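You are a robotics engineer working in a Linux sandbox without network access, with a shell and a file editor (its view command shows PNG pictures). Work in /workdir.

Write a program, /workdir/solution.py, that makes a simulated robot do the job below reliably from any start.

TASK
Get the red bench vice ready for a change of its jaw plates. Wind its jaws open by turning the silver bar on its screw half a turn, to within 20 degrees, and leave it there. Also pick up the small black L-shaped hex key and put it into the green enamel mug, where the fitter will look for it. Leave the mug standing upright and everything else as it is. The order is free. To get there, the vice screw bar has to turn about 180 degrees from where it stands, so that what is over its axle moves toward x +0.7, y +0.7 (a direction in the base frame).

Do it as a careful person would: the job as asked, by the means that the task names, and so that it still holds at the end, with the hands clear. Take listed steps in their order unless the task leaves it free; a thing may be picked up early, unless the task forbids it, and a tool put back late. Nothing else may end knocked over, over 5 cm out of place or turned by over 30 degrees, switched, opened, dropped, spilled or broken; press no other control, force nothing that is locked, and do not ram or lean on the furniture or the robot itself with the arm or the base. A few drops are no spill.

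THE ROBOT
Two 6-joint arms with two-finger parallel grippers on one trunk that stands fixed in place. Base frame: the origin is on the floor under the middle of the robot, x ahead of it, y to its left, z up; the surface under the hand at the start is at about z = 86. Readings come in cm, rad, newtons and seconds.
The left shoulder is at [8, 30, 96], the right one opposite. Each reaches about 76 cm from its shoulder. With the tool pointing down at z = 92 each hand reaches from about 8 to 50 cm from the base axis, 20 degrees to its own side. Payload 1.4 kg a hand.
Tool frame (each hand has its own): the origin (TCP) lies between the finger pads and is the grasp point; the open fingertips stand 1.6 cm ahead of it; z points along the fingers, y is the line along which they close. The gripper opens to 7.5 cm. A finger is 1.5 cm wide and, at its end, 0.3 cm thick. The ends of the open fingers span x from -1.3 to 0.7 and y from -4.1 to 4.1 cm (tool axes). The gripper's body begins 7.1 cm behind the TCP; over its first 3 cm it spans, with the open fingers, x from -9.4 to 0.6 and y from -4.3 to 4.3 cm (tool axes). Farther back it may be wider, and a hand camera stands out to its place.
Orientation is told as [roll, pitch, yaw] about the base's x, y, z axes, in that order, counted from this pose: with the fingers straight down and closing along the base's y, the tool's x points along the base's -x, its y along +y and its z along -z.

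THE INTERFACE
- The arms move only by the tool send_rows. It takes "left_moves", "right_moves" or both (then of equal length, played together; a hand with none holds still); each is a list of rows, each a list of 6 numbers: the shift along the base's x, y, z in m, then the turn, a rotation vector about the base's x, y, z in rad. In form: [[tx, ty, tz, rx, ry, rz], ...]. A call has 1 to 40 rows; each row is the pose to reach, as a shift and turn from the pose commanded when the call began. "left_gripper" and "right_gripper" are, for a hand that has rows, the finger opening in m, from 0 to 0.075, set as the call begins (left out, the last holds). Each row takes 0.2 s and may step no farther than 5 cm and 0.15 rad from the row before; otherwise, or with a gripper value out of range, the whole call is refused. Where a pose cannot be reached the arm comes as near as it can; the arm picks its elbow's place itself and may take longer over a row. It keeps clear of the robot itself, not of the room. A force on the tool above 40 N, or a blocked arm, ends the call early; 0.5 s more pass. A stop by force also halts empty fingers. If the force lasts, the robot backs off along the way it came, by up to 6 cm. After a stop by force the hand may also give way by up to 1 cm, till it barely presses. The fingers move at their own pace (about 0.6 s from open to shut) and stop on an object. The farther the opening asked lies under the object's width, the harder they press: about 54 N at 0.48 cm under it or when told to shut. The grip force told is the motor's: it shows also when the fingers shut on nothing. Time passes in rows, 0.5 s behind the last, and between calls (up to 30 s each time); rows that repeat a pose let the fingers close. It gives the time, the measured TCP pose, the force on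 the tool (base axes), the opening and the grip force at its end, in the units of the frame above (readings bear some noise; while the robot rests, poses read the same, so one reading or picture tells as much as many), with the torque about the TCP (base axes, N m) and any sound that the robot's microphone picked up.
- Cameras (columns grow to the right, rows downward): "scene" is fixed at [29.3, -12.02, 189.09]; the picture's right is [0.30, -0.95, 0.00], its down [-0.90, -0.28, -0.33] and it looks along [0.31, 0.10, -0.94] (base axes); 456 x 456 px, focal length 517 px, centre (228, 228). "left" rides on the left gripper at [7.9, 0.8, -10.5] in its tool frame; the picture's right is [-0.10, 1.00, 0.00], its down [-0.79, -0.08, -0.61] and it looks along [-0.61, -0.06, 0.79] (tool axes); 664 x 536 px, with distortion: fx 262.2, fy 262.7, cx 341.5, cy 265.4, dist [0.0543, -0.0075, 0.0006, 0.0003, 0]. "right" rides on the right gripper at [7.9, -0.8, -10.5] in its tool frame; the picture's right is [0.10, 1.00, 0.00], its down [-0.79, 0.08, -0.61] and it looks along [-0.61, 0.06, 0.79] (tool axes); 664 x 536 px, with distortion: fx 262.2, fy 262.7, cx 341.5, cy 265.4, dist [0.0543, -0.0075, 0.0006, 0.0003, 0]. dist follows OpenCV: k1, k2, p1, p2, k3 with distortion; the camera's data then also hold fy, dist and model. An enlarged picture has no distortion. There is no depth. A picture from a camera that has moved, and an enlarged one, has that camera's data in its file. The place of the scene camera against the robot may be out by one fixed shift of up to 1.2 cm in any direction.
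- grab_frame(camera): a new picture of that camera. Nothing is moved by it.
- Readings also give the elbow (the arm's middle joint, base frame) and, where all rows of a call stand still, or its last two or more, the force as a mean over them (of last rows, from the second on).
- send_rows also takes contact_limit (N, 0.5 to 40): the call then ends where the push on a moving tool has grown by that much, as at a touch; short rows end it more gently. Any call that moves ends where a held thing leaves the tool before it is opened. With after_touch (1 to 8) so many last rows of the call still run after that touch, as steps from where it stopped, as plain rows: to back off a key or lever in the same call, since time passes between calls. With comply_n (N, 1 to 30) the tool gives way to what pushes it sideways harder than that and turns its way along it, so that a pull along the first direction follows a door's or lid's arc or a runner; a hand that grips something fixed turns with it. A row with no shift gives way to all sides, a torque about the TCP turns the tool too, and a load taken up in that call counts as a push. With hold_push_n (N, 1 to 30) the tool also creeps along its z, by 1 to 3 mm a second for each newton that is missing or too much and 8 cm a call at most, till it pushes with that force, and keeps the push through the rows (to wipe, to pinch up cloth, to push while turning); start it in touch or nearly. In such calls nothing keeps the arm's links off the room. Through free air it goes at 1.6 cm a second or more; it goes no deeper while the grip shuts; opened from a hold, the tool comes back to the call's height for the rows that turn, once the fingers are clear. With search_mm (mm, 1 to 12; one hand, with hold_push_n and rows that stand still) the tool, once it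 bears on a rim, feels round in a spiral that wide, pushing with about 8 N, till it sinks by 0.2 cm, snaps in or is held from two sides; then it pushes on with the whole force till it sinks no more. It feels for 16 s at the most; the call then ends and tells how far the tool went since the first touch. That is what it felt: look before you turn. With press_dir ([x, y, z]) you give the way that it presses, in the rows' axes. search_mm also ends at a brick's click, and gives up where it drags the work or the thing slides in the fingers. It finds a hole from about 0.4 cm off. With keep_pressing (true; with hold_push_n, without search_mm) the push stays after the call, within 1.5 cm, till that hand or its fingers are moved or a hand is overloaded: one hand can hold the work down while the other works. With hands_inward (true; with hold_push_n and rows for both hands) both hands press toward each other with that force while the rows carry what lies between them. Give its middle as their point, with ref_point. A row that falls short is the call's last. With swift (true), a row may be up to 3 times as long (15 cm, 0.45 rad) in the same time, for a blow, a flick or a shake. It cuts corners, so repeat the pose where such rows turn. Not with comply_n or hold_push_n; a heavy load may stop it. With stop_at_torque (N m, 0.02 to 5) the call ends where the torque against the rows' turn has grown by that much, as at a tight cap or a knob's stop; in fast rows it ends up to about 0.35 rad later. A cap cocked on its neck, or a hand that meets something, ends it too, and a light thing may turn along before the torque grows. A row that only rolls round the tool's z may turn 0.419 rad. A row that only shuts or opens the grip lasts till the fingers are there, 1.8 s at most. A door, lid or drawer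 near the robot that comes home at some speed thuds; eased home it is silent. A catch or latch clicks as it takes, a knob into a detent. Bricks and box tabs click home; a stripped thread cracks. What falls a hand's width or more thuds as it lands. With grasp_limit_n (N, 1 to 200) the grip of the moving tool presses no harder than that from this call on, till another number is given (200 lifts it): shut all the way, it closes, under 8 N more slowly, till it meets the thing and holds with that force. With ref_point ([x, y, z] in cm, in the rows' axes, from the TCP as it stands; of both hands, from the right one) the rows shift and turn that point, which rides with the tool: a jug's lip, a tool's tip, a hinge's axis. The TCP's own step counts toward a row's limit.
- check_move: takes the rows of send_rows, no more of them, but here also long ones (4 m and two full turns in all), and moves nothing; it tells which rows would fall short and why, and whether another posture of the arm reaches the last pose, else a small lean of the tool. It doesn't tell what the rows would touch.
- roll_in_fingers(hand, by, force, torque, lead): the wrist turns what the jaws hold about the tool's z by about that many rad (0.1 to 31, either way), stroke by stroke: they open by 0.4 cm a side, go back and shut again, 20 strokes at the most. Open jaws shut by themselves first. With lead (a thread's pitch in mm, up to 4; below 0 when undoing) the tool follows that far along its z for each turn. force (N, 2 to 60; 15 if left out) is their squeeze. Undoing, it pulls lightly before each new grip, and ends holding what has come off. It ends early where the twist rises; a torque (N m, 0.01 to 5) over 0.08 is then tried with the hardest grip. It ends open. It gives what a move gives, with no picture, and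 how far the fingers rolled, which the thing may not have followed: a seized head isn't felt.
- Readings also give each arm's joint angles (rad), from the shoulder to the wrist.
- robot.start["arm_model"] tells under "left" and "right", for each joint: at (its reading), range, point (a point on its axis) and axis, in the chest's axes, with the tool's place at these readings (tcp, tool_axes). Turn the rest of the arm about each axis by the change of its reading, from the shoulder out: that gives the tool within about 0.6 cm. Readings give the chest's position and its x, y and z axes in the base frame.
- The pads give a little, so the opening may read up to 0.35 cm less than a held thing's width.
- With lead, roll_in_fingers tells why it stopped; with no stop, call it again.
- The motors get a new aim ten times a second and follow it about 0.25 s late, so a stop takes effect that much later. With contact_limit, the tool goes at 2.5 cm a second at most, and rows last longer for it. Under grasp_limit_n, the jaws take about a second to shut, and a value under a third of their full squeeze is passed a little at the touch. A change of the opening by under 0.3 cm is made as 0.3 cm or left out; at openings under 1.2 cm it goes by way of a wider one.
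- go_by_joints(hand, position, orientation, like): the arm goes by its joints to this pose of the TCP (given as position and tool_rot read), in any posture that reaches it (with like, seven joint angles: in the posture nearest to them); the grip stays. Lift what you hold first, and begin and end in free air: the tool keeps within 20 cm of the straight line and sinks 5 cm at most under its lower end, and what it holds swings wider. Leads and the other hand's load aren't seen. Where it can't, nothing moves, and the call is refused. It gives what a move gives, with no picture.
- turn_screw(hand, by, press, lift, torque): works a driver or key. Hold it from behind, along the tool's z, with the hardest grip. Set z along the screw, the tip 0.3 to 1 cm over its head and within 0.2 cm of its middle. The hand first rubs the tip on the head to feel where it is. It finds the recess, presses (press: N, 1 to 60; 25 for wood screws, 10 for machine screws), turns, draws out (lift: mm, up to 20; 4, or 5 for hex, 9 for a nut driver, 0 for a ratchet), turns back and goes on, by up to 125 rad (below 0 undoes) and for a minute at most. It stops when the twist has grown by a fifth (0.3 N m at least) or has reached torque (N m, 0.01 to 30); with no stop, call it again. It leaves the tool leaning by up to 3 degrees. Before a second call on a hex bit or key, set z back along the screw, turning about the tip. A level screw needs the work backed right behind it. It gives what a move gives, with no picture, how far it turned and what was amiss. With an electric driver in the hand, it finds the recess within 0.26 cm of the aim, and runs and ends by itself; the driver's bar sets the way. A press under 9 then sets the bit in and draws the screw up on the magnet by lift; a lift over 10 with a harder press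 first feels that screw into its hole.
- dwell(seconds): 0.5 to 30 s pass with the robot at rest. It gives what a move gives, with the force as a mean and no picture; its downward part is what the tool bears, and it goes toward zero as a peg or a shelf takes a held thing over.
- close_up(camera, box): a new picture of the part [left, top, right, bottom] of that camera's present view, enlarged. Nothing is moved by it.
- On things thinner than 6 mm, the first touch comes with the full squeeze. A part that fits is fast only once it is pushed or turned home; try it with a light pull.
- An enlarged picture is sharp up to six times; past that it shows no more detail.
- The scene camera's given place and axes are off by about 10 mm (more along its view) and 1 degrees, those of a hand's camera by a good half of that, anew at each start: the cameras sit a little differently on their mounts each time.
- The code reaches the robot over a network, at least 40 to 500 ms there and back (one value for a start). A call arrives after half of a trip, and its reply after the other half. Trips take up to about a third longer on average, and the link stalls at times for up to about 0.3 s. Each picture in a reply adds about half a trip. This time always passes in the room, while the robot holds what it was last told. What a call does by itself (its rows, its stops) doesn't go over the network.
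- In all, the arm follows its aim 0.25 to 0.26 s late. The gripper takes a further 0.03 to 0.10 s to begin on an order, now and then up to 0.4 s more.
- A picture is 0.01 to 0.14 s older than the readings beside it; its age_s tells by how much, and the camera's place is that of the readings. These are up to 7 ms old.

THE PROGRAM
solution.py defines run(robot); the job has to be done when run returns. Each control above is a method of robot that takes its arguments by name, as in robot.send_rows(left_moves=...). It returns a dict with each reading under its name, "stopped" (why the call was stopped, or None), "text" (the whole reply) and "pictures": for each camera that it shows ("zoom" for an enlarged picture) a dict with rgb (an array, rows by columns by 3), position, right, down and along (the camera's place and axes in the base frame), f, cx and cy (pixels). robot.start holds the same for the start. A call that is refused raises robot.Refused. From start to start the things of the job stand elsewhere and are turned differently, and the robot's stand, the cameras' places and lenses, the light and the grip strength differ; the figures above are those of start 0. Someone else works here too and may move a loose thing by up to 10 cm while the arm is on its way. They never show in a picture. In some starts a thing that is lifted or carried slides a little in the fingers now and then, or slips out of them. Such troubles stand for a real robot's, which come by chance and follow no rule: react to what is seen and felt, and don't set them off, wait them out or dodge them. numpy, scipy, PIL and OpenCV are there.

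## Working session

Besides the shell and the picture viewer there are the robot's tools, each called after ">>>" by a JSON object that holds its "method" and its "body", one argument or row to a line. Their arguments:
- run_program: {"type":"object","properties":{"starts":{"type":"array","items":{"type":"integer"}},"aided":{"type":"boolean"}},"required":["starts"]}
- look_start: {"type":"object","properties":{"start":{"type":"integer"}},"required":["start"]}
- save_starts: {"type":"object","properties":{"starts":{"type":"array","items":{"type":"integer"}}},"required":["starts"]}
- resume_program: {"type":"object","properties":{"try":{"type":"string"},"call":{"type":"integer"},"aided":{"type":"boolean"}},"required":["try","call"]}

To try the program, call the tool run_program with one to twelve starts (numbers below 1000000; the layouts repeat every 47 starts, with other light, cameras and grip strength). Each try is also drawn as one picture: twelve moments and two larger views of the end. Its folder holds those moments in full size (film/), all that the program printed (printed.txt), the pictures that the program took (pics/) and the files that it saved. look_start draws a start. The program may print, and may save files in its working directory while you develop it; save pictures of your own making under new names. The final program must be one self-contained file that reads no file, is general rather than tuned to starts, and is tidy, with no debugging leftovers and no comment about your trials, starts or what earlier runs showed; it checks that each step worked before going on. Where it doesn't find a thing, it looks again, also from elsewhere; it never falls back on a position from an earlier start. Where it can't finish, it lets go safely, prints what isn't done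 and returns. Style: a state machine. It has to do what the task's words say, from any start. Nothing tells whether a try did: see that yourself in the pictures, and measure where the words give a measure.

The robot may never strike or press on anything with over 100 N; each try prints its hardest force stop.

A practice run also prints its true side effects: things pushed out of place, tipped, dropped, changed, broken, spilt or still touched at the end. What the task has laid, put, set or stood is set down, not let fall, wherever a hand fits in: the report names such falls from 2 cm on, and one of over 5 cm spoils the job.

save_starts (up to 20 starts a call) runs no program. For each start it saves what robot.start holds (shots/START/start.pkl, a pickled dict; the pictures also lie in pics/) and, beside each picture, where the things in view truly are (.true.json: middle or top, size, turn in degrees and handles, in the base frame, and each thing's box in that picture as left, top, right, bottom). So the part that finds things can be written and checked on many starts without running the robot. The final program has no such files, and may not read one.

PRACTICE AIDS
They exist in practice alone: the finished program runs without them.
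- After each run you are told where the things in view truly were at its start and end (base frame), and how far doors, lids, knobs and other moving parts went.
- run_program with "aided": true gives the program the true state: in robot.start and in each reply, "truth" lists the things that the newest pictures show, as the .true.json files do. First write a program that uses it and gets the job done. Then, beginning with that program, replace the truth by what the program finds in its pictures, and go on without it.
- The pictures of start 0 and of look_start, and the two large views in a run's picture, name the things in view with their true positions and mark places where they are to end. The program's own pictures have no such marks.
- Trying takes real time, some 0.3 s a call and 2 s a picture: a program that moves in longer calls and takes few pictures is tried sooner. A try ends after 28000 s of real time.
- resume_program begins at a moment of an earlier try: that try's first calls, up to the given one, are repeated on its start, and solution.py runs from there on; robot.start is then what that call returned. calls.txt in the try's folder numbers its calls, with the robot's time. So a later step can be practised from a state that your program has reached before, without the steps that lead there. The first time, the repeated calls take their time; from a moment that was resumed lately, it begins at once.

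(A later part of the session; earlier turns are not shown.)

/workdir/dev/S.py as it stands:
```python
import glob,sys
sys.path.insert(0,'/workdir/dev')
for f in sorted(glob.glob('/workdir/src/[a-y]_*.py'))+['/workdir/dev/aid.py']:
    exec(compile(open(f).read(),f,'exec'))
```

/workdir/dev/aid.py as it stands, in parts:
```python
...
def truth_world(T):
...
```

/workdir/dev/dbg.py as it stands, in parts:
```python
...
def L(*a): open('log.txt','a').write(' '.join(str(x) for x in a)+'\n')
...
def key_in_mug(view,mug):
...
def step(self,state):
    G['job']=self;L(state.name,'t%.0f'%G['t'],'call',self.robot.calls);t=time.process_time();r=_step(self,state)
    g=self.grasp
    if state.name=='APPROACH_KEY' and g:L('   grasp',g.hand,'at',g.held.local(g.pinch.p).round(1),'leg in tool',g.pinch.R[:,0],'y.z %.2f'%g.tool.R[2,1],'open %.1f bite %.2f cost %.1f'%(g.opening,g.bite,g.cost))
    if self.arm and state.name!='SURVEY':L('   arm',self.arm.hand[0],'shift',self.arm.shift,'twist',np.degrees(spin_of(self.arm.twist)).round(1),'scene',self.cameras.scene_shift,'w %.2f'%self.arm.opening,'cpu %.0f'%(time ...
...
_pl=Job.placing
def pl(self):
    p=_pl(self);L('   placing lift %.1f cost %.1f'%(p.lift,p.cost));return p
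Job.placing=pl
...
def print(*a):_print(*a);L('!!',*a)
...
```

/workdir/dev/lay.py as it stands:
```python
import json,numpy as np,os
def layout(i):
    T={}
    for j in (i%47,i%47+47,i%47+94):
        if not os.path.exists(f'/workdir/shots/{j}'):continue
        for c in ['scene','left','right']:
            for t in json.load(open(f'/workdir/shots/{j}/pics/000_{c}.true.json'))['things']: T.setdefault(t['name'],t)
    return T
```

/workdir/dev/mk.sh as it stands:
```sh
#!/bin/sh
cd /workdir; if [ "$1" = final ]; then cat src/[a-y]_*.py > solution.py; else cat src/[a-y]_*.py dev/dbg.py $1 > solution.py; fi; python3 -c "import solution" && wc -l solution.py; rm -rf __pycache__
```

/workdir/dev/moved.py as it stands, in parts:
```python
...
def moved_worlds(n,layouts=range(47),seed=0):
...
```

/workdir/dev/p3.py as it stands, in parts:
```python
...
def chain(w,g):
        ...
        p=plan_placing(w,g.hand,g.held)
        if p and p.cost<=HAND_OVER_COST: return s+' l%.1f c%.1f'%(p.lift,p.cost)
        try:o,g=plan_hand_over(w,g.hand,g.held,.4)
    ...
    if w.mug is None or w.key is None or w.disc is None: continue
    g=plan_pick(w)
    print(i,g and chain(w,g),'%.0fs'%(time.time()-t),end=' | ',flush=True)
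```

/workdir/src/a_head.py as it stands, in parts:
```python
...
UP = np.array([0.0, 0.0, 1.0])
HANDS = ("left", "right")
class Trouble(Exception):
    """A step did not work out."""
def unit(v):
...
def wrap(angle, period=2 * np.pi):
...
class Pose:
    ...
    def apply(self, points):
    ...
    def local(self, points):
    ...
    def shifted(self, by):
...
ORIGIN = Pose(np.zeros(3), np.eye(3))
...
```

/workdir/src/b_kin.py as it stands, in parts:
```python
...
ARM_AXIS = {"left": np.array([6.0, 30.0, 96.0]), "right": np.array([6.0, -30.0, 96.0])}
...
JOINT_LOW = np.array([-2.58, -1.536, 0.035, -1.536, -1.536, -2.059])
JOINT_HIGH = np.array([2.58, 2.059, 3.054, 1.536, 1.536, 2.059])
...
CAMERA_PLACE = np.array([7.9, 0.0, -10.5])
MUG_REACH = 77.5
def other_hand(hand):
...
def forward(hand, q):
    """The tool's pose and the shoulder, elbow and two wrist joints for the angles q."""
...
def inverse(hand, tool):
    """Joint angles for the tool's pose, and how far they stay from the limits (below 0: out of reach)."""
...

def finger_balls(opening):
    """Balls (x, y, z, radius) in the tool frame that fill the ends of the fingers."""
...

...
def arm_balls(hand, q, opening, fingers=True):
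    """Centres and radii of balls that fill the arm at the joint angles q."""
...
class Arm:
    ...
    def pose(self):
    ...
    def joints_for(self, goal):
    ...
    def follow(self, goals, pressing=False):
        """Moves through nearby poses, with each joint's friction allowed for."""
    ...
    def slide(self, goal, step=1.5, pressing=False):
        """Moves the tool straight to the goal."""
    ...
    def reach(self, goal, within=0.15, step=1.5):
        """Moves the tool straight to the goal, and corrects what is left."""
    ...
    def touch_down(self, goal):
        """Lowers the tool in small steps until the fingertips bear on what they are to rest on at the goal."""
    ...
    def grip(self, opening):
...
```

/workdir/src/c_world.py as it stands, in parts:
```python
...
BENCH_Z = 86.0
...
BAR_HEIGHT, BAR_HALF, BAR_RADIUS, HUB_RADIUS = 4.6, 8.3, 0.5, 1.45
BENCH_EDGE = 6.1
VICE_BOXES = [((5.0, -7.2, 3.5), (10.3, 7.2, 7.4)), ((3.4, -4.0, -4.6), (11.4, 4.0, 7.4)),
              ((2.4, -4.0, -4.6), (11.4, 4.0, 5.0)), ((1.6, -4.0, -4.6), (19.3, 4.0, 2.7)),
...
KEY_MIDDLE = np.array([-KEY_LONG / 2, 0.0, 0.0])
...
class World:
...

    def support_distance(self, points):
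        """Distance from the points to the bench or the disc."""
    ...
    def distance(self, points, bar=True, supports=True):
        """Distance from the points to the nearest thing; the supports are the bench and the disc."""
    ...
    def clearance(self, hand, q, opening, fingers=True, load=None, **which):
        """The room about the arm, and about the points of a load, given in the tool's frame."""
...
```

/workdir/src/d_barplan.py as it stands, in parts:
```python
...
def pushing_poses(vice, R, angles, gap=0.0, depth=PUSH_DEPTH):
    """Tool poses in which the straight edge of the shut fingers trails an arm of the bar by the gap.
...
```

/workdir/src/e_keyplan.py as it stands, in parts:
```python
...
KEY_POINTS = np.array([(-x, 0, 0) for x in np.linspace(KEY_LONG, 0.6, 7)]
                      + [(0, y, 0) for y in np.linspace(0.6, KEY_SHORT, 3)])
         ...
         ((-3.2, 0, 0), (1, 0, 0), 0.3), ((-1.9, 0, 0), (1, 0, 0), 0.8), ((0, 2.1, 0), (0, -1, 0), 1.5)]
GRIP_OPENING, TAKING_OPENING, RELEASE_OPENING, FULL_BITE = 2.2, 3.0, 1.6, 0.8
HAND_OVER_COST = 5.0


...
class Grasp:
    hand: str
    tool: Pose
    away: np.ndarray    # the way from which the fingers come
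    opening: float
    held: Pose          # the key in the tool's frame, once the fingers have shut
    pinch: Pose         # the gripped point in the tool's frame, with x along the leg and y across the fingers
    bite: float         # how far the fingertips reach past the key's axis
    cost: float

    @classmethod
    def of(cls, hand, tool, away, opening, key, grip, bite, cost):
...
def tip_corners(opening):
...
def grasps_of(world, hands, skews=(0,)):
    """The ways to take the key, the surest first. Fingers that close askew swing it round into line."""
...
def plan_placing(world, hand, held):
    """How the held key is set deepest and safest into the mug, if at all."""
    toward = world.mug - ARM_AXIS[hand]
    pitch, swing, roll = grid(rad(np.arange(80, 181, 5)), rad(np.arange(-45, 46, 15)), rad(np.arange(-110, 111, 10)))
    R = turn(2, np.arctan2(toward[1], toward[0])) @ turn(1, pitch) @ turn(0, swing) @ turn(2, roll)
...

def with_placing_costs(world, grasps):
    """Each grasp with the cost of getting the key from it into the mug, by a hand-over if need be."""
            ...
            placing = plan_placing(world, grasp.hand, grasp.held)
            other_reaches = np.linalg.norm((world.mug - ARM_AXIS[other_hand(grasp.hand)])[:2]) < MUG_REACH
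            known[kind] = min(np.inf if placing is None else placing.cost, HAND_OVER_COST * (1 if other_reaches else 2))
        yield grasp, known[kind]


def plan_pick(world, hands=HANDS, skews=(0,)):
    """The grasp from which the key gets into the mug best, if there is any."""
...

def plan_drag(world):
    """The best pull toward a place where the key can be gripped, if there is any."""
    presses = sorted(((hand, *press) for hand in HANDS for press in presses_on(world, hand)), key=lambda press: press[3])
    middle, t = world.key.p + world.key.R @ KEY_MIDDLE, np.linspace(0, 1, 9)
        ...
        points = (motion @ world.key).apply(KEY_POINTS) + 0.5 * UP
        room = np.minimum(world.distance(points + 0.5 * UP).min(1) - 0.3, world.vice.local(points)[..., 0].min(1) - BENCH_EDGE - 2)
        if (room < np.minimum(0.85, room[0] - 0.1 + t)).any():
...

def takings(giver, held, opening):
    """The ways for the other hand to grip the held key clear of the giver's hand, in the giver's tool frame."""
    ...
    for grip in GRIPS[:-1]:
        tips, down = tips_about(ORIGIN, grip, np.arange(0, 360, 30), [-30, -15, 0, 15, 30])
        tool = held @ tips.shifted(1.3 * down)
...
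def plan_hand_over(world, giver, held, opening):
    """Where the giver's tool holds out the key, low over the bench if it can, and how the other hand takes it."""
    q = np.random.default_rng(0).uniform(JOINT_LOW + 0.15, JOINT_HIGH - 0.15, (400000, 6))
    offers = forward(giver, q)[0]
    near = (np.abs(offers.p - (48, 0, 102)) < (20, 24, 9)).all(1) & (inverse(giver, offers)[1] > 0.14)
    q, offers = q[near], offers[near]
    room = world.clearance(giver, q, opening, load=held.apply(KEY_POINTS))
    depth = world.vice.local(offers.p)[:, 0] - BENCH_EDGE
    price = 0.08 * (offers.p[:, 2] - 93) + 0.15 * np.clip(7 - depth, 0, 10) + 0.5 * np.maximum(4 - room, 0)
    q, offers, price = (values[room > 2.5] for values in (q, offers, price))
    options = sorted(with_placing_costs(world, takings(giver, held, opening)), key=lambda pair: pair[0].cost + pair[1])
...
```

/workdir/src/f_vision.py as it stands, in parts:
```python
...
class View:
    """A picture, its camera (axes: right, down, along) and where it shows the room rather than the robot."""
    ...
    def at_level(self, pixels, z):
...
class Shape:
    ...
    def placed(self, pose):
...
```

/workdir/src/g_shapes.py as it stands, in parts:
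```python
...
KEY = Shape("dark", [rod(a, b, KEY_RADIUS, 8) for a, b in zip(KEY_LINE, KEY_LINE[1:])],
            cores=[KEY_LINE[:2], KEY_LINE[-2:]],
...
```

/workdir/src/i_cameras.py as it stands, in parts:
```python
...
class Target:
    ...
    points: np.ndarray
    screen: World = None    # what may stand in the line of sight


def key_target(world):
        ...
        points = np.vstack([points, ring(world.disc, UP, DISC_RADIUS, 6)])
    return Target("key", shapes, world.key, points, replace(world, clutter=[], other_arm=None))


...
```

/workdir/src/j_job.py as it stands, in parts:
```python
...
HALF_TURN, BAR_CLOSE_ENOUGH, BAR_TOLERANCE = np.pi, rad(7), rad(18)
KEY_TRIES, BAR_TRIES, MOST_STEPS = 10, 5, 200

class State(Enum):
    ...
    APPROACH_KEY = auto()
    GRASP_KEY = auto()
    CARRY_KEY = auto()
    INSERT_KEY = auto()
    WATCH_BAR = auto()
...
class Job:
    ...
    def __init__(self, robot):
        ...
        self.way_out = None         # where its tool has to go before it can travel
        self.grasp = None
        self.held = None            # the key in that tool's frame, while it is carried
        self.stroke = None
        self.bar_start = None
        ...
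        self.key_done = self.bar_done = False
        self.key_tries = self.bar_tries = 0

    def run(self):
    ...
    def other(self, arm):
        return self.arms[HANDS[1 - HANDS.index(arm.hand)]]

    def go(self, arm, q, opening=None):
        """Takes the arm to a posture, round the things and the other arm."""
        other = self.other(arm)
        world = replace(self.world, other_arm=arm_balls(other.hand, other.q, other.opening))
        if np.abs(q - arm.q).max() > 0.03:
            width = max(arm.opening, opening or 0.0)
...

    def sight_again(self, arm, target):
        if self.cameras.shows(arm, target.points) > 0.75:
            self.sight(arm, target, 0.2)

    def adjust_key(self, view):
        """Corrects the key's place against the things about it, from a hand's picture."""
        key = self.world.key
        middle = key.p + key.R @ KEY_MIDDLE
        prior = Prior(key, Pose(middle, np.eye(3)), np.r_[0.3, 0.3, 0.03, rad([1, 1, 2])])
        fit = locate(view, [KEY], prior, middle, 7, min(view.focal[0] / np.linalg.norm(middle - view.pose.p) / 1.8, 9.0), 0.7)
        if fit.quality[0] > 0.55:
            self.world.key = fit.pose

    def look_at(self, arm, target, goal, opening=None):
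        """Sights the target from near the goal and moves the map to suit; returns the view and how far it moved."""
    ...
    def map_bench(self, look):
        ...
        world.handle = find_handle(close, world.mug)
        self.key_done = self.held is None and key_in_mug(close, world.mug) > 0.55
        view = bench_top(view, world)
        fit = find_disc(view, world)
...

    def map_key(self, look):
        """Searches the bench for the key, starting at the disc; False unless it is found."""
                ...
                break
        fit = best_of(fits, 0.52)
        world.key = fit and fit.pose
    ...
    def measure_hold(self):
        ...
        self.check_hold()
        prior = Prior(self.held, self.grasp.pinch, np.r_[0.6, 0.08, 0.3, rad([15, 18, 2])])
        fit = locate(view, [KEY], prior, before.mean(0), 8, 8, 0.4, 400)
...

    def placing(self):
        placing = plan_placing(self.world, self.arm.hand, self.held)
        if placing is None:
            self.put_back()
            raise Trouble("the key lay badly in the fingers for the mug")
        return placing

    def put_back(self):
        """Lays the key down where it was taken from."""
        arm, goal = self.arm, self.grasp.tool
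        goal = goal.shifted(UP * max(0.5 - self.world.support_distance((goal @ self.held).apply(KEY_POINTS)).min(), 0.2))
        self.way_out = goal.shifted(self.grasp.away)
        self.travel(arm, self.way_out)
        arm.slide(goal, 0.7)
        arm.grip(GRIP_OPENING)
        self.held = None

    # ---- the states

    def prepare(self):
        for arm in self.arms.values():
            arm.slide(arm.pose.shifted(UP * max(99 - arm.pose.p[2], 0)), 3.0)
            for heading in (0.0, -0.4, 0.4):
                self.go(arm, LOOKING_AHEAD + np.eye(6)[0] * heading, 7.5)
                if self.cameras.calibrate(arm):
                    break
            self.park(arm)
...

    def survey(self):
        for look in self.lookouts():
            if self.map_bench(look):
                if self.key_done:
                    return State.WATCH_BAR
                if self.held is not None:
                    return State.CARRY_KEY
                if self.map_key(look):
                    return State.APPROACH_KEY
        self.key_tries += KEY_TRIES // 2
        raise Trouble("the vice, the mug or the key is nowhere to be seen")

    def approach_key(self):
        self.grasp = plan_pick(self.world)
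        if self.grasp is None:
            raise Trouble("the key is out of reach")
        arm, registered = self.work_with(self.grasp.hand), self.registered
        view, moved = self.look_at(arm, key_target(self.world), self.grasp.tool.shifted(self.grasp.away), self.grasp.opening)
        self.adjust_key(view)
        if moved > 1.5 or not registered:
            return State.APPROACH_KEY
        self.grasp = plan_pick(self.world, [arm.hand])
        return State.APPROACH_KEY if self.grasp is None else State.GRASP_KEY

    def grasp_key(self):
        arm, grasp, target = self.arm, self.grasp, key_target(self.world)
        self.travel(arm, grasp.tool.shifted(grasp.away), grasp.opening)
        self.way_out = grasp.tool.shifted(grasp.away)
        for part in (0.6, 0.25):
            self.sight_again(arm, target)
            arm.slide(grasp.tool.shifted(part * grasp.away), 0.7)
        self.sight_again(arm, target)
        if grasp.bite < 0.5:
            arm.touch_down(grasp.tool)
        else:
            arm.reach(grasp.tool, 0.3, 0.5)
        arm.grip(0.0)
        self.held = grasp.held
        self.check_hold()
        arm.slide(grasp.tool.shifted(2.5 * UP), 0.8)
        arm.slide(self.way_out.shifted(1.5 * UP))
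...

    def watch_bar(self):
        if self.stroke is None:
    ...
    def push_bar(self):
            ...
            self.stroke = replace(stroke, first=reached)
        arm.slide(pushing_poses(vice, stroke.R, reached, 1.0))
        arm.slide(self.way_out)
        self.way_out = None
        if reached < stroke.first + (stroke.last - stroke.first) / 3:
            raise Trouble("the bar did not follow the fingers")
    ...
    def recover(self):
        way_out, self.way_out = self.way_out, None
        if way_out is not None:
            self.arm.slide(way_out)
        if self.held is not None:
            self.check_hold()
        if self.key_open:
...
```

```bash
cd /workdir && python3 - <<'E'
import re
p='src/e_keyplan.py';s=open(p).read()
s=s.replace('''GRIP_OPENING, TAKING_OPENING, RELEASE_OPENING, FULL_BITE = 2.2, 3.0, 1.6, 0.8
HAND_OVER_COST = 5.0
''','''GRIP_OPENING, TAKING_OPENING, RELEASE_OPENING, FULL_BITE = 2.2, 3.0, 1.6, 0.8
''')
s=s.replace('''def with_placing_costs(world, grasps):''','''def hand_over_cost(world, hand, held):
    """Passing the key on is easier the more of its long leg stands out, and of use if the other arm reaches the mug."""
    reaches = np.linalg.norm((world.mug - ARM_AXIS[other_hand(hand)])[:2]) < MUG_REACH
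    return (4.0 - 0.4 * held.local(ORIGIN.p)[0]) * (1 if reaches else 2)


def with_placing_costs(world, grasps):''')
s=s.replace('''            other_reaches = np.linalg.norm((world.mug - ARM_AXIS[other_hand(grasp.hand)])[:2]) < MUG_REACH
            known[kind] = min(np.inf if placing is None else placing.cost, HAND_OVER_COST * (1 if other_reaches else 2))
''','''            known[kind] = min(np.inf if placing is None else placing.cost, hand_over_cost(world, grasp.hand, grasp.held))
''')
s=s.replace("[-30, -15, 0, 15, 30])","np.arange(-45, 46, 15))")
s=s.replace('''    hand: str
    path: Pose      # the tool's poses
    cost: float
''','''    hand: str
    path: Pose      # the tool's poses
    cost: float
    away = 3 * UP
    opening = 0.0

    @property
    def tool(self):
        return self.path[0]
''')
s=s.replace("def plan_drag(world):","def plan_drag(world, hands):").replace("for hand in HANDS for press in presses_on","for hand in hands for press in presses_on")
s=s.replace("def plan_pick(world, hands=HANDS, skews=(0,)):","def plan_pick(world, hands, skews=(0,)):")
open(p,'w').write(s)
p='dev/p3.py';s=open(p).read()
s=s.replace("p.cost<=HAND_OVER_COST","p.cost<=hand_over_cost(w,g.hand,g.held)").replace("plan_pick(w)","plan_pick(w,HANDS)")
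open(p,'w').write(s)
E
cd dev; cat > p8.py <<'E'
from S import *
from moved import moved_worlds
from p3 import chain
import time
k=int(sys.argv[1])
for i,w in moved_worlds(3,range(k,47,2)):
    s='';t=time.time()
    for _ in range(4):
        if grasps_of(w,HANDS):break
        d=plan_drag(w,HANDS)
        if d is None:s+=' NODRAG skew%d'%len(grasps_of(w,HANDS,[15,-15,25,-25]));break
        k0=w.key;w=replace(w,key=d.path[-1]@d.path[0].inverse()@w.key)
        s+=' drag %s %.0fcm %.0fdeg c%.1f'%(d.hand[0],np.linalg.norm(d.path.p[-1]-d.path.p[0]),np.degrees(wrap(w.key.yaw-k0.yaw)),d.cost)
    if s:print(i,w.vice.local(w.key.apply(KEY_MIDDLE[None])[0])[:2].round(),s,len(grasps_of(w,HANDS)),'%.0fs'%(time.time()-t),flush=True)
E
(timeout 550 python3 p8.py 0 > /tmp/a.txt 2>&1 & timeout 550 python3 p8.py 1 > /tmp/b.txt 2>&1; wait); cat /tmp/a.txt /tmp/b.txt
```

```text
4 [ 12. -18.]  drag r 5cm -40deg c4.9 5 0s
16 [ 24. -27.]  drag r 6cm 20deg c3.7 7 0s
20 [ 25. -18.]  drag l 5cm 0deg c4.8 2 1s
20 [ 11. -23.]  NODRAG skew2 0 0s
26 [ 24. -16.]  NODRAG skew0 0 0s
26 [ 24. -18.]  NODRAG skew0 0 0s
30 [ 18. -21.]  drag l 3cm 0deg c6.3 1 0s
30 [24. -7.]  drag l 7cm 40deg c3.9 19 0s
30 [ 18. -20.]  drag l 3cm 0deg c5.8 1 0s
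36 [ 29. -10.]  drag l 9cm 20deg c4.1 13 0s
36 [ 29. -13.]  drag l 9cm 40deg c5.4 7 1s
36 [29. -7.]  drag l 6cm 0deg c3.1 21 1s
44 [ 23. -17.]  drag l 5cm 40deg c5.0 3 1s
1 [ 19. -19.]  drag l 3cm 0deg c5.6 1 1s
1 [ 18. -19.]  drag l 6cm 0deg c6.7 1 0s
1 [ 24. -18.]  drag l 8cm 0deg c5.6 2 1s
5 [ 18. -26.]  NODRAG skew0 0 0s
5 [ 19. -12.]  NODRAG skew0 0 0s
5 [ 25. -18.]  NODRAG skew0 0 0s
9 [ 24. -29.]  NODRAG skew0 0 0s
9 [ 19. -28.]  NODRAG skew0 0 0s
9 [ 23. -32.]  NODRAG skew0 0 0s
11 [ 25. -17.]  drag l 8cm 40deg c5.4 4 0s
11 [ 24. -18.]  drag l 6cm 40deg c5.0 4 0s
13 [ 26. -17.]  drag r 2cm -20deg c22.7 NODRAG skew0 0 0s
13 [ 15. -14.]  drag r 3cm -0deg c5.1 3 0s
17 [ 17. -17.]  drag l 3cm 0deg c5.9 2 0s
19 [ 30. -22.]  drag l 8cm 20deg c7.1 1 0s
19 [ 16. -28.]  NODRAG skew0 0 0s
29 [ 27. -20.]  drag l 8cm 0deg c6.3 2 1s
29 [31. -7.]  drag l 9cm 20deg c3.7 30 1s
29 [ 27. -16.]  drag l 8cm 40deg c4.4 5 1s
31 [ 22. -11.]  NODRAG skew0 0 0s
33 [ 15. -11.]  NODRAG skew0 0 0s
33 [ 19. -12.]  drag r 3cm 40deg c4.2 5 0s
39 [ 35. -19.]  drag l 9cm 40deg c5.0 3 0s
39 [ 17. -17.]  drag l 5cm 0deg c7.1 2 0s
```

```bash
cd /workdir && python3 - <<'E'
p='src/e_keyplan.py';s=open(p).read()
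s=s.replace('''def takings(giver, held, opening):''','''def plan_for_key(world, hands, may_drag):
    """A grasp on the key, else a pull on it, else a grasp askew."""
    return plan_pick(world, hands) or (may_drag and plan_drag(world, hands)) or plan_pick(world, hands, (15, -15, 28, -28))


def takings(giver, held, opening):''')
s=s.replace('''    q = np.random.default_rng(0).uniform(JOINT_LOW + 0.15, JOINT_HIGH - 0.15, (400000, 6))
    offers = forward(giver, q)[0]
    near = (np.abs(offers.p - (48, 0, 102)) < (20, 24, 9)).all(1) & (inverse(giver, offers)[1] > 0.14)
    q, offers = q[near], offers[near]
    room = world.clearance(giver, q, opening, load=held.apply(KEY_POINTS))
    depth = world.vice.local(offers.p)[:, 0] - BENCH_EDGE
    price = 0.08 * (offers.p[:, 2] - 93) + 0.15 * np.clip(7 - depth, 0, 10) + 0.5 * np.maximum(4 - room, 0)
''','''    q, offers = postures_within(giver, (28, -24, 93), (68, 24, 111))
    room = world.clearance(giver, q, opening, load=held.apply(KEY_POINTS))
    price = (0.08 * (offers.p[:, 2] - 93) + 0.15 * np.clip(7 - world.inside_bench(offers.p), 0, 10)
             + 0.5 * np.maximum(4 - room, 0))
''')
s=s.replace("world.vice.local(points)[..., 0].min(1) - BENCH_EDGE - 2)","world.inside_bench(points).min(1) - 2)")
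s+='''

def plan_laying(world, hand, held):
    """The tool's pose in which the held key lies on a free part of the bench, as flat as may be."""
    _, tool = postures_within(hand, (20, -70, BENCH_Z), (85, 70, BENCH_Z + 12))
    height = tool.apply(np.vstack([held.apply(KEY_POINTS), tip_corners(GRIP_OPENING)]))[..., 2]
    tool = tool.shifted(np.outer(BENCH_Z + 0.5 - height.min(1), UP))
    points = (tool @ held).apply(KEY_POINTS)
    q, slack = inverse(hand, tool)
    ok = np.flatnonzero((slack > 0.1) & (world.inside_bench(points).min(1) > 4) & (world.distance(points + 2 * UP).min(1) > 2)
                        & (world.clearance(hand, q, GRIP_OPENING, fingers=False) > 1.5))
    if len(ok) == 0:
        raise Trouble("there is no place to lay the key down")
    return tool[ok[points[ok, :, 2].max(1).argmin()]]
'''
open(p,'w').write(s)
p='src/b_kin.py';s=open(p).read()
s=s.replace('''def finger_balls(opening):''','''def postures_within(hand, low, high):
    """Some thousands of postures, clear of the joints' limits, that have the tool within a box; and the tool's poses."""
    q = np.random.default_rng(0).uniform(JOINT_LOW + 0.15, JOINT_HIGH - 0.15, (400000, 6))
    tool = forward(hand, q)[0]
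    within = ((tool.p > low) & (tool.p < high)).all(1) & (inverse(hand, tool)[1] > 0.14)
    return q[within], tool[within]


def finger_balls(opening):''')
open(p,'w').write(s)
p='src/c_world.py';s=open(p).read()
s=s.replace('''    def support_distance(self, points):''','''    def inside_bench(self, points):
        """How far the points are from the bench's front edge and ends, below 0 if they are not over it."""
        depth, along, _ = np.moveaxis(self.vice.local(points), -1, 0)
        return np.minimum(depth - BENCH_EDGE, np.minimum(along - BENCH_ENDS[0], BENCH_ENDS[1] - along))

    def support_distance(self, points):''')
s=s.replace("BENCH_EDGE = 6.1\n","BENCH_EDGE, BENCH_ENDS = 6.1, (-55.0, 18.0)\n")
open(p,'w').write(s)
E
python3 dev/tile.py /tmp/t.png 4 400 shots/{36,5,12,8}/pics/000_scene.png; python3 - <<'E'
import json
for i in (36,5,12,8):
    for t in json.load(open(f'/workdir/shots/{i}/pics/000_scene.true.json'))['things']:
        if 'bench' in t['name'] or 'vice' in t['name']: print(i,{k:v for k,v in t.items() if k in('name','centre','top','size','yaw')})
E
```

```text
36 {'name': 'vice screw bar', 'centre': [50.0, -13.0, 90.6]}
36 {'name': 'vice jaw', 'centre': [50.0, -5.5, 93.0]}
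5 {'name': 'vice screw bar', 'centre': [47.4, 4.9, 90.6]}
5 {'name': 'vice jaw', 'centre': [52.6, 10.2, 93.0]}
12 {'name': 'vice screw bar', 'centre': [42.0, 15.0, 90.6]}
12 {'name': 'vice jaw', 'centre': [49.5, 15.0, 93.0]}
8 {'name': 'vice screw bar', 'centre': [47.4, -19.1, 90.6]}
8 {'name': 'vice jaw', 'centre': [52.6, -24.4, 93.0]}
```

View /tmp/t.png

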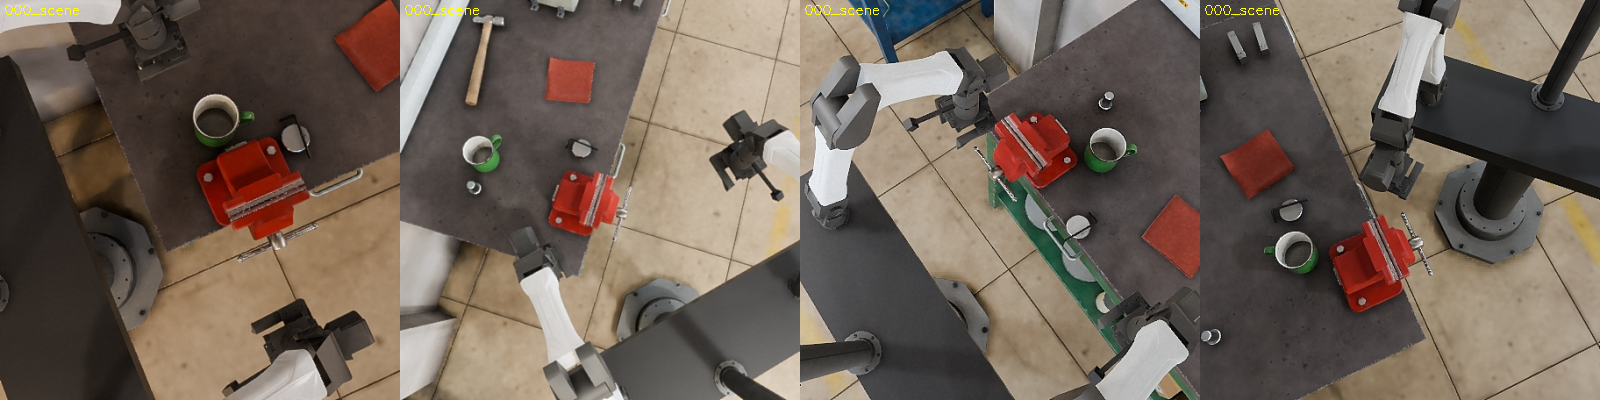

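```bash
cd /workdir/dev && cat > t0.py <<'E'
from S import *
from lay import layout
for i,pts in ((36,[(167,250),(75,60)]),(5,[(180,276),(2,210),(52,2)]),(12,[(190,92),(360,2)]),(8,[(224,338),(80,398)])):
    st=pickle.load(open(f'/workdir/shots/{i}/start.pkl','rb'));v=View.of(st['pictures']['scene']);w=truth_world(layout(i).values())
    print(i,[w.vice.local(v.at_level(np.array(p)*456/400,86))[:2].round() for p in pts])
E
python3 t0.py
```

```text
36 [array([ 7., 19.]), array([50., 21.])]
5 [array([ 8., 19.]), array([63., 17.]), array([ 77., -53.])]
12 [array([12., 20.]), array([66., 15.])]
8 [array([ 5., 19.]), array([39., 17.])]
```

```bash
cd /workdir && python3 - <<'E'
p='src/j_job.py';s=open(p).read()
def rep(a,b):
    global s
    assert s.count(a)==1,(a,s.count(a))
    s=s.replace(a,b)
rep('''KEY_TRIES, BAR_TRIES, MOST_STEPS = 10, 5, 200''','''KEY_TRIES, BAR_TRIES, MOST_DRAGS, MOST_HAND_OVERS, MOST_STEPS = 12, 5, 5, 6, 250''')
rep('''    GRASP_KEY = auto()
    CARRY_KEY = auto()
''','''    DRAG_KEY = auto()
    GRASP_KEY = auto()
    CARRY_KEY = auto()
    HAND_OVER = auto()
''')
rep('''        self.grasp = None
        self.held = None            # the key in that tool's frame, while it is carried
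''','''        self.plan = None            # how that arm grasps or drags the key
        self.held = None            # the key in its tool's frame, while it is carried
        self.put_in = False         # whether the key was last let go of in the mug
''')
rep('''        self.key_tries = self.bar_tries = 0
''','''        self.key_tries = self.bar_tries = self.drags = self.hand_overs = 0
''')
rep('''        return self.arms[HANDS[1 - HANDS.index(arm.hand)]]

    def go(self, arm, q, opening=None):
        """Takes the arm to a posture, round the things and the other arm."""
        other = self.other(arm)
        world = replace(self.world, other_arm=arm_balls(other.hand, other.q, other.opening))
''','''        return self.arms[other_hand(arm.hand)]

    def go(self, arm, q, opening=None):
        """Takes the arm to a posture, round the things and the other arm."""
        other = self.other(arm)
        centres, radii = arm_balls(other.hand, other.q, other.opening)
        if self.load(other) is not None:
            centres, radii = np.vstack([centres, other.read.apply(self.load(other))]), np.r_[radii, np.zeros(len(KEY_POINTS))]
        world = replace(self.world, other_arm=(centres, radii))
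''')
rep('''    def sight_again(self, arm, target):
        if self.cameras.shows(arm, target.points) > 0.75:
            self.sight(arm, target, 0.2)
''','''    def sight_again(self, arm, target):
        """Sights the target if it is in view, unless the camera is too low to make it out."""
        rise = unit(arm.pose.apply(CAMERA_PLACE[None])[0] - target.points.mean(0))[2]
        if self.cameras.shows(arm, target.points) > 0.75 and (rise > target.least_rise):
            self.sight(arm, target, 0.2)

    def close_in(self, arm, target, plan):
        """Brings the fingers most of the way to the plan's pose, steering by the target."""
        self.way_out = plan.tool.shifted(plan.away)
        for part in (0.6, 0.25):
            self.sight_again(arm, target)
            arm.slide(plan.tool.shifted(part * plan.away), 0.7)
        self.sight_again(arm, target)
''')
rep('''        self.key_done = self.held is None and key_in_mug(close, world.mug) > 0.55
''','')
rep('''    def map_key(self, look):''','''    def map_key(self, look, least):''')
rep("fit = best_of(fits, 0.52)","fit = best_of(fits, least)")
rep("self.grasp.pinch","self.plan.pinch")
a=s.index("    def placing(self):");b=s.index("    # ---- the states")
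s=s[:a]+'''    def placing(self):
        """How the key goes into the mug, or None if it had better be passed to the other hand."""
        placing = plan_placing(self.world, self.arm.hand, self.held)
        if self.hand_overs < MOST_HAND_OVERS:
            return placing if placing and placing.cost < hand_over_cost(self.world, self.arm.hand, self.held) else None
        if placing is None:
            self.key_tries = KEY_TRIES
            raise Trouble("no hand gets the key into the mug")
        return placing

    def lay_down(self):
        """Lays the key on the bench."""
        arm = self.arm
        goal = plan_laying(self.world, arm.hand, self.held)
        self.travel(arm, goal.shifted(4 * UP))
        self.way_out = goal.shifted(4 * UP)
        arm.slide(goal, 0.7)
        arm.grip(GRIP_OPENING)
        self.held = None

    def back_out(self, arm):
        way_out, self.way_out = self.way_out, None
        if way_out is not None:
            arm.slide(way_out)

'''+s[b:]
a=s.index("    def survey(self):");b=s.index("    def watch_bar(self):")
s=s[:a]+'''    def survey(self):
        for look in self.lookouts():
            if not self.map_bench(look):
                continue
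            if self.held is not None:
                return State.CARRY_KEY
            signs = int(self.put_in) + (key_in_mug(look(self.world.mug + 5 * UP, 11), self.world.mug) > 0.55)
            if signs < 2 and self.map_key(look, 0.62 if signs else 0.52):
                return State.APPROACH_KEY
            if signs:
                self.key_done = True
                return State.WATCH_BAR
        self.key_tries += KEY_TRIES // 2
        raise Trouble("the vice, the mug or the key is nowhere to be seen")

    def approach_key(self):
        may_drag, registered = self.drags < MOST_DRAGS, self.registered
        plan = plan_for_key(self.world, HANDS, may_drag)
        if plan is None:
            self.key_tries += 3
            raise Trouble("the key is out of reach")
        arm = self.work_with(plan.hand)
        view, moved = self.look_at(arm, key_target(self.world), plan.tool.shifted(plan.away), plan.opening)
        self.adjust_key(view)
        self.plan = plan_for_key(self.world, HANDS, may_drag)
        if moved > 1.5 or not registered or self.plan is None or self.plan.hand != arm.hand:
            return State.APPROACH_KEY
        self.travel(arm, self.plan.tool.shifted(self.plan.away), self.plan.opening)
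        return State.DRAG_KEY if isinstance(self.plan, Drag) else State.GRASP_KEY

    def drag_key(self):
        arm, path = self.arm, self.plan.path
        self.drags += 1
        self.close_in(arm, key_target(self.world), self.plan)
        arm.touch_down(path[0])
        try:
            arm.follow([path[i].shifted(-1.8 * UP) for i in range(len(path.p))], pressing=True)
        finally:
            self.way_out = arm.pose.shifted(self.plan.away)
        self.back_out(arm)
        return State.SURVEY

    def grasp_key(self):
        arm, grasp = self.arm, self.plan
        self.close_in(arm, key_target(self.world), grasp)
        if grasp.bite < 0.5:
            arm.touch_down(grasp.tool)
        else:
            arm.reach(grasp.tool, 0.3, 0.5)
        arm.grip(0.0)
        self.held, self.put_in = grasp.held, False
        self.check_hold()
        arm.slide(grasp.tool.shifted(2.5 * UP), 0.8)
        self.way_out = self.way_out.shifted(1.5 * UP)
        self.back_out(arm)
        self.measure_hold()
        return State.CARRY_KEY

    def carry_key(self):
        placing = self.placing()
        if placing is None:
            return State.HAND_OVER
        _, moved = self.look_at(self.arm, mug_target(self.world), placing.above)
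        return State.CARRY_KEY if max(moved, self.measure_hold()) > 2.0 else State.INSERT_KEY

    def hand_over(self):
        giver, taker = self.arm, self.other(self.arm)
        self.hand_overs += 1
        offer, grasp = plan_hand_over(self.world, giver.hand, self.held, giver.opening)
        self.travel(giver, offer)
        if self.measure_hold() > 0.8:
            self.hand_overs -= 0.7
            return State.CARRY_KEY
        grasp = replace(grasp, tool=giver.pose @ offer.inverse() @ grasp.tool)
        target = giver_target(giver, self.held)
        self.go(taker, taker.joints_for(grasp.tool.shifted(grasp.away)), grasp.opening)
        try:
            self.sight(taker, target)
            self.close_in(taker, target, grasp)
            taker.reach(grasp.tool, 0.2, 0.5)
            taker.grip(0.0)
            if taker.opening < 0.15:
                raise Trouble("the other hand missed the key")
        except Trouble:
            taker.grip(grasp.opening)
            self.back_out(taker)
            self.park(taker)
            raise
        self.arm, self.plan, self.held, self.way_out = taker, grasp, grasp.held, None
        giver.grip(GRIP_OPENING)
        giver.slide(giver.pose.shifted(-5 * giver.pose.R[:, 2]), 0.7)
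        self.park(giver)
        self.measure_hold()
        return State.CARRY_KEY

    def insert_key(self):
        arm, placing = self.arm, self.placing()
        if placing is None:
            return State.HAND_OVER
        self.travel(arm, placing.above)
        self.way_out = placing.above
        self.sight_again(arm, mug_target(self.world))
        arm.reach(placing.above, 0.3)
        if self.measure_hold() > 1.0:
            return State.INSERT_KEY
        arm.reach(placing.tool, 0.6, 1.0)
        self.check_hold()
        arm.grip(RELEASE_OPENING)
        self.held, self.put_in = None, True
        self.back_out(arm)
        return State.SURVEY

'''+s[b:]
rep('''        arm.slide(pushing_poses(vice, stroke.R, reached, 1.0))
        arm.slide(self.way_out)
        self.way_out = None
''','''        arm.slide(pushing_poses(vice, stroke.R, reached, 1.0))
        self.back_out(arm)
''')
rep('''        way_out, self.way_out = self.way_out, None
        if way_out is not None:
            self.arm.slide(way_out)
        if self.held is not None:
            self.check_hold()''','''        self.back_out(self.arm)
        if self.held is not None:
            self.check_hold()''')
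rep("self.put_back()","self.lay_down()")
open(p,'w').write(s)

p='src/i_cameras.py';s=open(p).read()
rep('''    screen: World = None    # what may stand in the line of sight
''','''    screen: World = None        # what may stand in the line of sight
    least_rise: float = -1.0    # how steeply, at the least, the camera has to look down on it
''')
rep('''replace(world, clutter=[], other_arm=None))
''','''replace(world, clutter=[], other_arm=None), 0.12)


def giver_target(giver, held):
    fingers = replace(finger_shape(giver.opening), covers=[GRIPPER_BODY])
    points = np.vstack([held.apply(KEY_POINTS), [(0, 0, -4), (-5, 0, -4)]])
    return Target("other hand", [fingers, KEY.placed(held)], giver.pose, giver.pose.apply(points))
''')
open(p,'w').write(s)

p='dev/dbg.py';s=open(p).read()
rep('''    g=self.grasp
    if state.name=='APPROACH_KEY' and g:''','''    g=self.plan
    if state.name=='APPROACH_KEY' and isinstance(g,Drag):L('   drag',g.hand,g.path.p[0],g.path.p[-1]-g.path.p[0],'cost %.1f'%g.cost)
    elif state.name in('APPROACH_KEY','HAND_OVER') and g:''')
rep('''p=_pl(self);L('   placing lift %.1f cost %.1f'%(p.lift,p.cost));return p''','''p=_pl(self);L('   placing',p and 'lift %.1f cost %.1f'%(p.lift,p.cost));return p''')
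open(p,'w').write(s)
E
dev/mk.sh; cd dev; timeout 500 python3 p3.py
```

```text
1938 solution.py
0 r x-8 c0.7 l0.4 c0.4 1s | 1 l x-0 c2.2 l0.4 c0.4 0s | 2 r x-8 c1.2 l0.9 c0.9 4s | 3 r x-8 c0.4 l2.9 c2.9 1s | 4 r x-8 c0.8 l1.4 c1.5 2s | 5 r x-8 c1.2 > [43. 21. 95.] d2 l x-3 c1.8 l3.9 c4.3 3s | 6 r x-2 c2.2 > [ 68. -19.  96.] d10 l x-8 c0.5 l3.9 c5.4 3s | 7 r x-8 c0.4 l0.4 c0.4 1s | 8 r x-8 c0.5 l0.4 c0.4 0s | 9 l x-8 c2.0 l0.9 c1.2 1s | 10 r x-8 c0.4 l0.4 c0.4 0s | 11 l x-0 c2.3 l0.4 c0.4 1s | 12 l x-8 c0.4 l1.4 c1.5 4s | 13 r x-8 c1.1 l0.4 c0.4 0s | 14 r x-8 c0.6 l0.4 c0.4 1s | 15 r x-8 c0.5 l2.4 c2.4 2s | 16 l x-8 c0.8 l1.9 c1.9 1s | 17 l x0 c3.2 l0.4 c0.4 0s | 18 r x-8 c0.5 l2.9 c3.4 1s | 19 l x-8 c2.7 l1.4 c1.9 2s | 20 l x-0 c2.1 l0.4 c0.4 0s | 21 r x-8 c0.9 l1.4 c1.7 2s | 23 l x-8 c0.8 l1.9 c2.5 2s | 25 r x-8 c0.5 l0.4 c0.4 0s | 26 r x-8 c1.5 > [44. 16. 98.] d4 l x-3 c2.0 l0.4 c0.7 4s | 27 l x-8 c0.5 l3.4 c3.9 2s | 28 r x-8 c0.4 l2.4 c2.4 4s | 29 l x-2 c3.1 l0.4 c0.4 1s | 30 l x-0 c2.1 l0.4 c0.4 0s | 31 r x-8 c0.7 l2.4 c2.4 2s | 32 r x-8 c0.8 l2.4 c2.7 3s | 33 l x-8 c0.5 l1.9 c2.5 2s | 34 l x-8 c0.5 l1.9 c2.1 3s | 36 l x-8 c2.6 l3.9 c5.4 0s | 37 r x-8 c0.5 l0.4 c0.9 2s | 38 r x-8 c0.5 l0.4 c0.4 0s | 39 l x-8 c2.3 l0.9 c1.2 1s | 40 l x-8 c0.5 l0.4 c0.4 1s | 41 r x-8 c1.7 l2.9 c3.2 1s | 43 r x-8 c0.4 l1.4 c1.5 3s | 44 l x-0 c2.1 l0.4 c0.4 0s | 45 r x-8 c0.3 l0.4 c0.4 1s | 
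```

>>> {"method": "run_program", "body": {
  "starts": [5,6,26,36],
  "aided": true
}}

```text
start 5: the program ran to its end; ended at 221 s after 127 calls; force stops 0; side effects: none; picture: runs/023_start5/film.png
truly, at the start (base frame, cm): vice screw bar middle [47.4, 4.9, 90.6], turned to 0.0 degrees (shut 0.0, open 200.0); hex key middle [70.8, 5.6, 87.0], turned 39.0 degrees; mug top [81.5, 32.4, 86.4], turned -74.0 degrees; vice jaw middle [52.6, 10.2, 93.0], slid to 0.0 (shut 0.0, open 8.0); hardened punch middle [74.4, 38.7, 88.5], turned 45.0 degrees; hardness sample middle [70.9, 5.5, 86.7], turned 45.0 degrees; enamel mug middle [81.9, 30.9, 90.0], turned -74.0 degrees
truly, at the end (base frame, cm): vice screw bar middle [47.2, 4.7, 90.6], turned to 177.0 degrees (shut 0.0, open 200.0); hex key middle [81.5, 30.9, 90.5], turned -112.0 degrees; mug top [81.5, 32.4, 86.4], turned -74.0 degrees; vice jaw middle [52.4, 10.0, 93.0], slid to 0.29 (shut 0.0, open 8.0)
truly, parts that move: vice screw bar turns from 0 (shut) to 200 (open) degrees: 0 at the start, 0 to 177 on the way, 177 at the end; vice jaw slides from 0 (shut) to 80 (open) mm: 0 at the start, 0 to 2.9 on the way, 2.9 at the end; drills drawer slides from 0 (shut) to 416 (open) mm: 0 at the start, 0 to 0 on the way, 0 at the end
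HAND_OVER: no free way for the right arm
Done: the key is in the mug and the bar has turned 179 degrees.

start 6: the program ran to its end; ended at 515 s after 284 calls; force stops 0; side effects: sample on the floor; sample was pushed out of place; sample was dropped, not set down; picture: runs/023_start6/film.png
truly, at the start (base frame, cm): vice screw bar middle [52.0, 15.0, 90.6], turned to 0.0 degrees (shut 0.0, open 200.0); hex key middle [61.1, -5.9, 87.0], turned -6.0 degrees; mug top [79.2, 7.3, 86.4], turned -3.0 degrees; vice jaw middle [59.5, 15.0, 93.0], slid to 0.0 (shut 0.0, open 8.0); hardness sample middle [61.1, -6.0, 86.7], turned 0.0 degrees; swarf-coated parallel middle [66.5, -58.0, 87.2], turned -94.0 degrees; shop rag middle [79.5, -22.0, 86.3], its own corners [[74.0, -30.4, 86.1], [74.6, -30.4, 86.3], [74.6, -30.1, 86.4], [74.1, -29.7, 86.6]], 27% lying open; swarf-coated parallel middle [73.5, -58.0, 87.2], turned -86.0 degrees
truly, at the end (base frame, cm): vice screw bar middle [51.7, 15.0, 90.6], turned to 175.6 degrees (shut 0.0, open 200.0); hex key middle [73.1, -28.8, 86.7], turned 179.0 degrees; mug top [79.2, 7.3, 86.4], turned -3.0 degrees; vice jaw middle [59.2, 15.0, 93.0], slid to 0.29 (shut 0.0, open 8.0)
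truly, parts that move: vice screw bar turns from 0 (shut) to 200 (open) degrees: 0 at the start, 0 to 175.6 on the way, 175.6 at the end; vice jaw slides from 0 (shut) to 80 (open) mm: 0 at the start, 0 to 2.9 on the way, 2.9 at the end; drills drawer slides from 0 (shut) to 416 (open) mm: 0 at the start, 0 to 0 on the way, -0 at the end; demagnetiser button slides from 0 (shut) to 5 (open) mm: -0 at the start, -0 to -0 on the way, -0 at the end; clamps drawer slides from 0 (shut) to 416 (open) mm: 0 at the start, 0 to 0 on the way, 0 at the end
HAND_OVER: the right arm was stopped: stopped in row 11 (right hand): the held thing left the tool; the commanded pose is now the measured one
RECOVER: the key is not in the fingers
HAND_OVER: the left hand did not get to its place
HAND_OVER: the left hand did not get to its place
HAND_OVER: no free way for the right arm
CARRY_KEY: no hand gets the key into the mug
Not done: the hex key is not in the mug.

start 26: the program ran to its end; ended at 167 s after 100 calls; force stops 0; side effects: none; picture: runs/023_start26/film.png
truly, at the start (base frame, cm): vice screw bar middle [47.4, -2.1, 90.6], turned to 0.0 degrees (shut 0.0, open 200.0); hex key middle [67.8, 1.5, 87.0], turned 39.0 degrees; mug top [66.0, 26.2, 86.4], turned -92.0 degrees; enamel mug middle [66.0, 24.7, 90.0], turned -92.0 degrees; vice jaw middle [52.6, 3.2, 93.0], slid to 0.0 (shut 0.0, open 8.0); hardened punch middle [71.4, 34.6, 88.5], turned 45.0 degrees; hardness sample middle [67.9, 1.4, 86.7], turned 45.0 degrees
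truly, at the end (base frame, cm): vice screw bar middle [47.2, -2.3, 90.6], turned to 177.4 degrees (shut 0.0, open 200.0); hex key middle [69.8, -3.5, 86.2], turned 29.0 degrees; mug top [66.0, 26.2, 86.4], turned -92.0 degrees; vice jaw middle [52.4, 2.9, 93.0], slid to 0.3 (shut 0.0, open 8.0); enamel mug middle [66.0, 24.7, 90.0], turned -92.0 degrees
truly, parts that move: vice screw bar turns from 0 (shut) to 200 (open) degrees: 0 at the start, 0 to 177.4 on the way, 177.4 at the end; vice jaw slides from 0 (shut) to 80 (open) mm: 0 at the start, 0 to 3 on the way, 3 at the end; drills drawer slides from 0 (shut) to 416 (open) mm: 0 at the start, 0 to 0 on the way, 0 at the end
GRASP_KEY: the key is not where it was seen before
HAND_OVER: the hands cannot meet to pass the key
HAND_OVER: the hands cannot meet to pass the key
HAND_OVER: the hands cannot meet to pass the key
HAND_OVER: the hands cannot meet to pass the key
HAND_OVER: the hands cannot meet to pass the key
HAND_OVER: the hands cannot meet to pass the key
CARRY_KEY: no hand gets the key into the mug
Not done: the hex key is not in the mug.

start 36: the program ran to its end; ended at 215 s after 127 calls; force stops 0; side effects: mug was pushed out of place; picture: runs/023_start36/film.png
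truly, at the start (base frame, cm): vice screw bar middle [50.0, -13.0, 90.6], turned to 0.0 degrees (shut 0.0, open 200.0); hex key middle [62.2, 4.0, 87.0], turned 84.0 degrees; mug top [48.7, 12.6, 86.4], turned -19.0 degrees; hardened punch middle [41.3, 30.0, 88.5], turned 90.0 degrees; enamel mug middle [50.1, 12.1, 90.0], turned -19.0 degrees; vice jaw middle [50.0, -5.5, 93.0], slid to 0.0 (shut 0.0, open 8.0); hardness sample middle [62.3, 4.0, 86.7], turned 90.0 degrees; drills drawer middle [70.0, 11.8, 73.1], slid to 0.0 (shut 0.0, open 41.6)
truly, at the end (base frame, cm): vice screw bar middle [50.0, -13.3, 90.6], turned to 179.5 degrees (shut 0.0, open 200.0); hex key middle [44.8, 18.2, 90.5], turned -74.0 degrees; mug top [46.8, 20.1, 86.4], turned -21.0 degrees; hardened punch middle [41.3, 30.0, 88.5], turned 90.0 degrees; enamel mug middle [48.2, 19.5, 90.0], turned -21.0 degrees; vice jaw middle [50.0, -5.8, 93.0], slid to 0.3 (shut 0.0, open 8.0)
truly, parts that move: vice screw bar turns from 0 (shut) to 200 (open) degrees: 0 at the start, 0 to 179.5 on the way, 179.5 at the end; vice jaw slides from 0 (shut) to 80 (open) mm: 0 at the start, 0 to 3 on the way, 3 at the end; drills drawer slides from 0 (shut) to 416 (open) mm: 0 at the start, 0 to 0 on the way, 0 at the end
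Done: the key is in the mug and the bar has turned 177 degrees.
```

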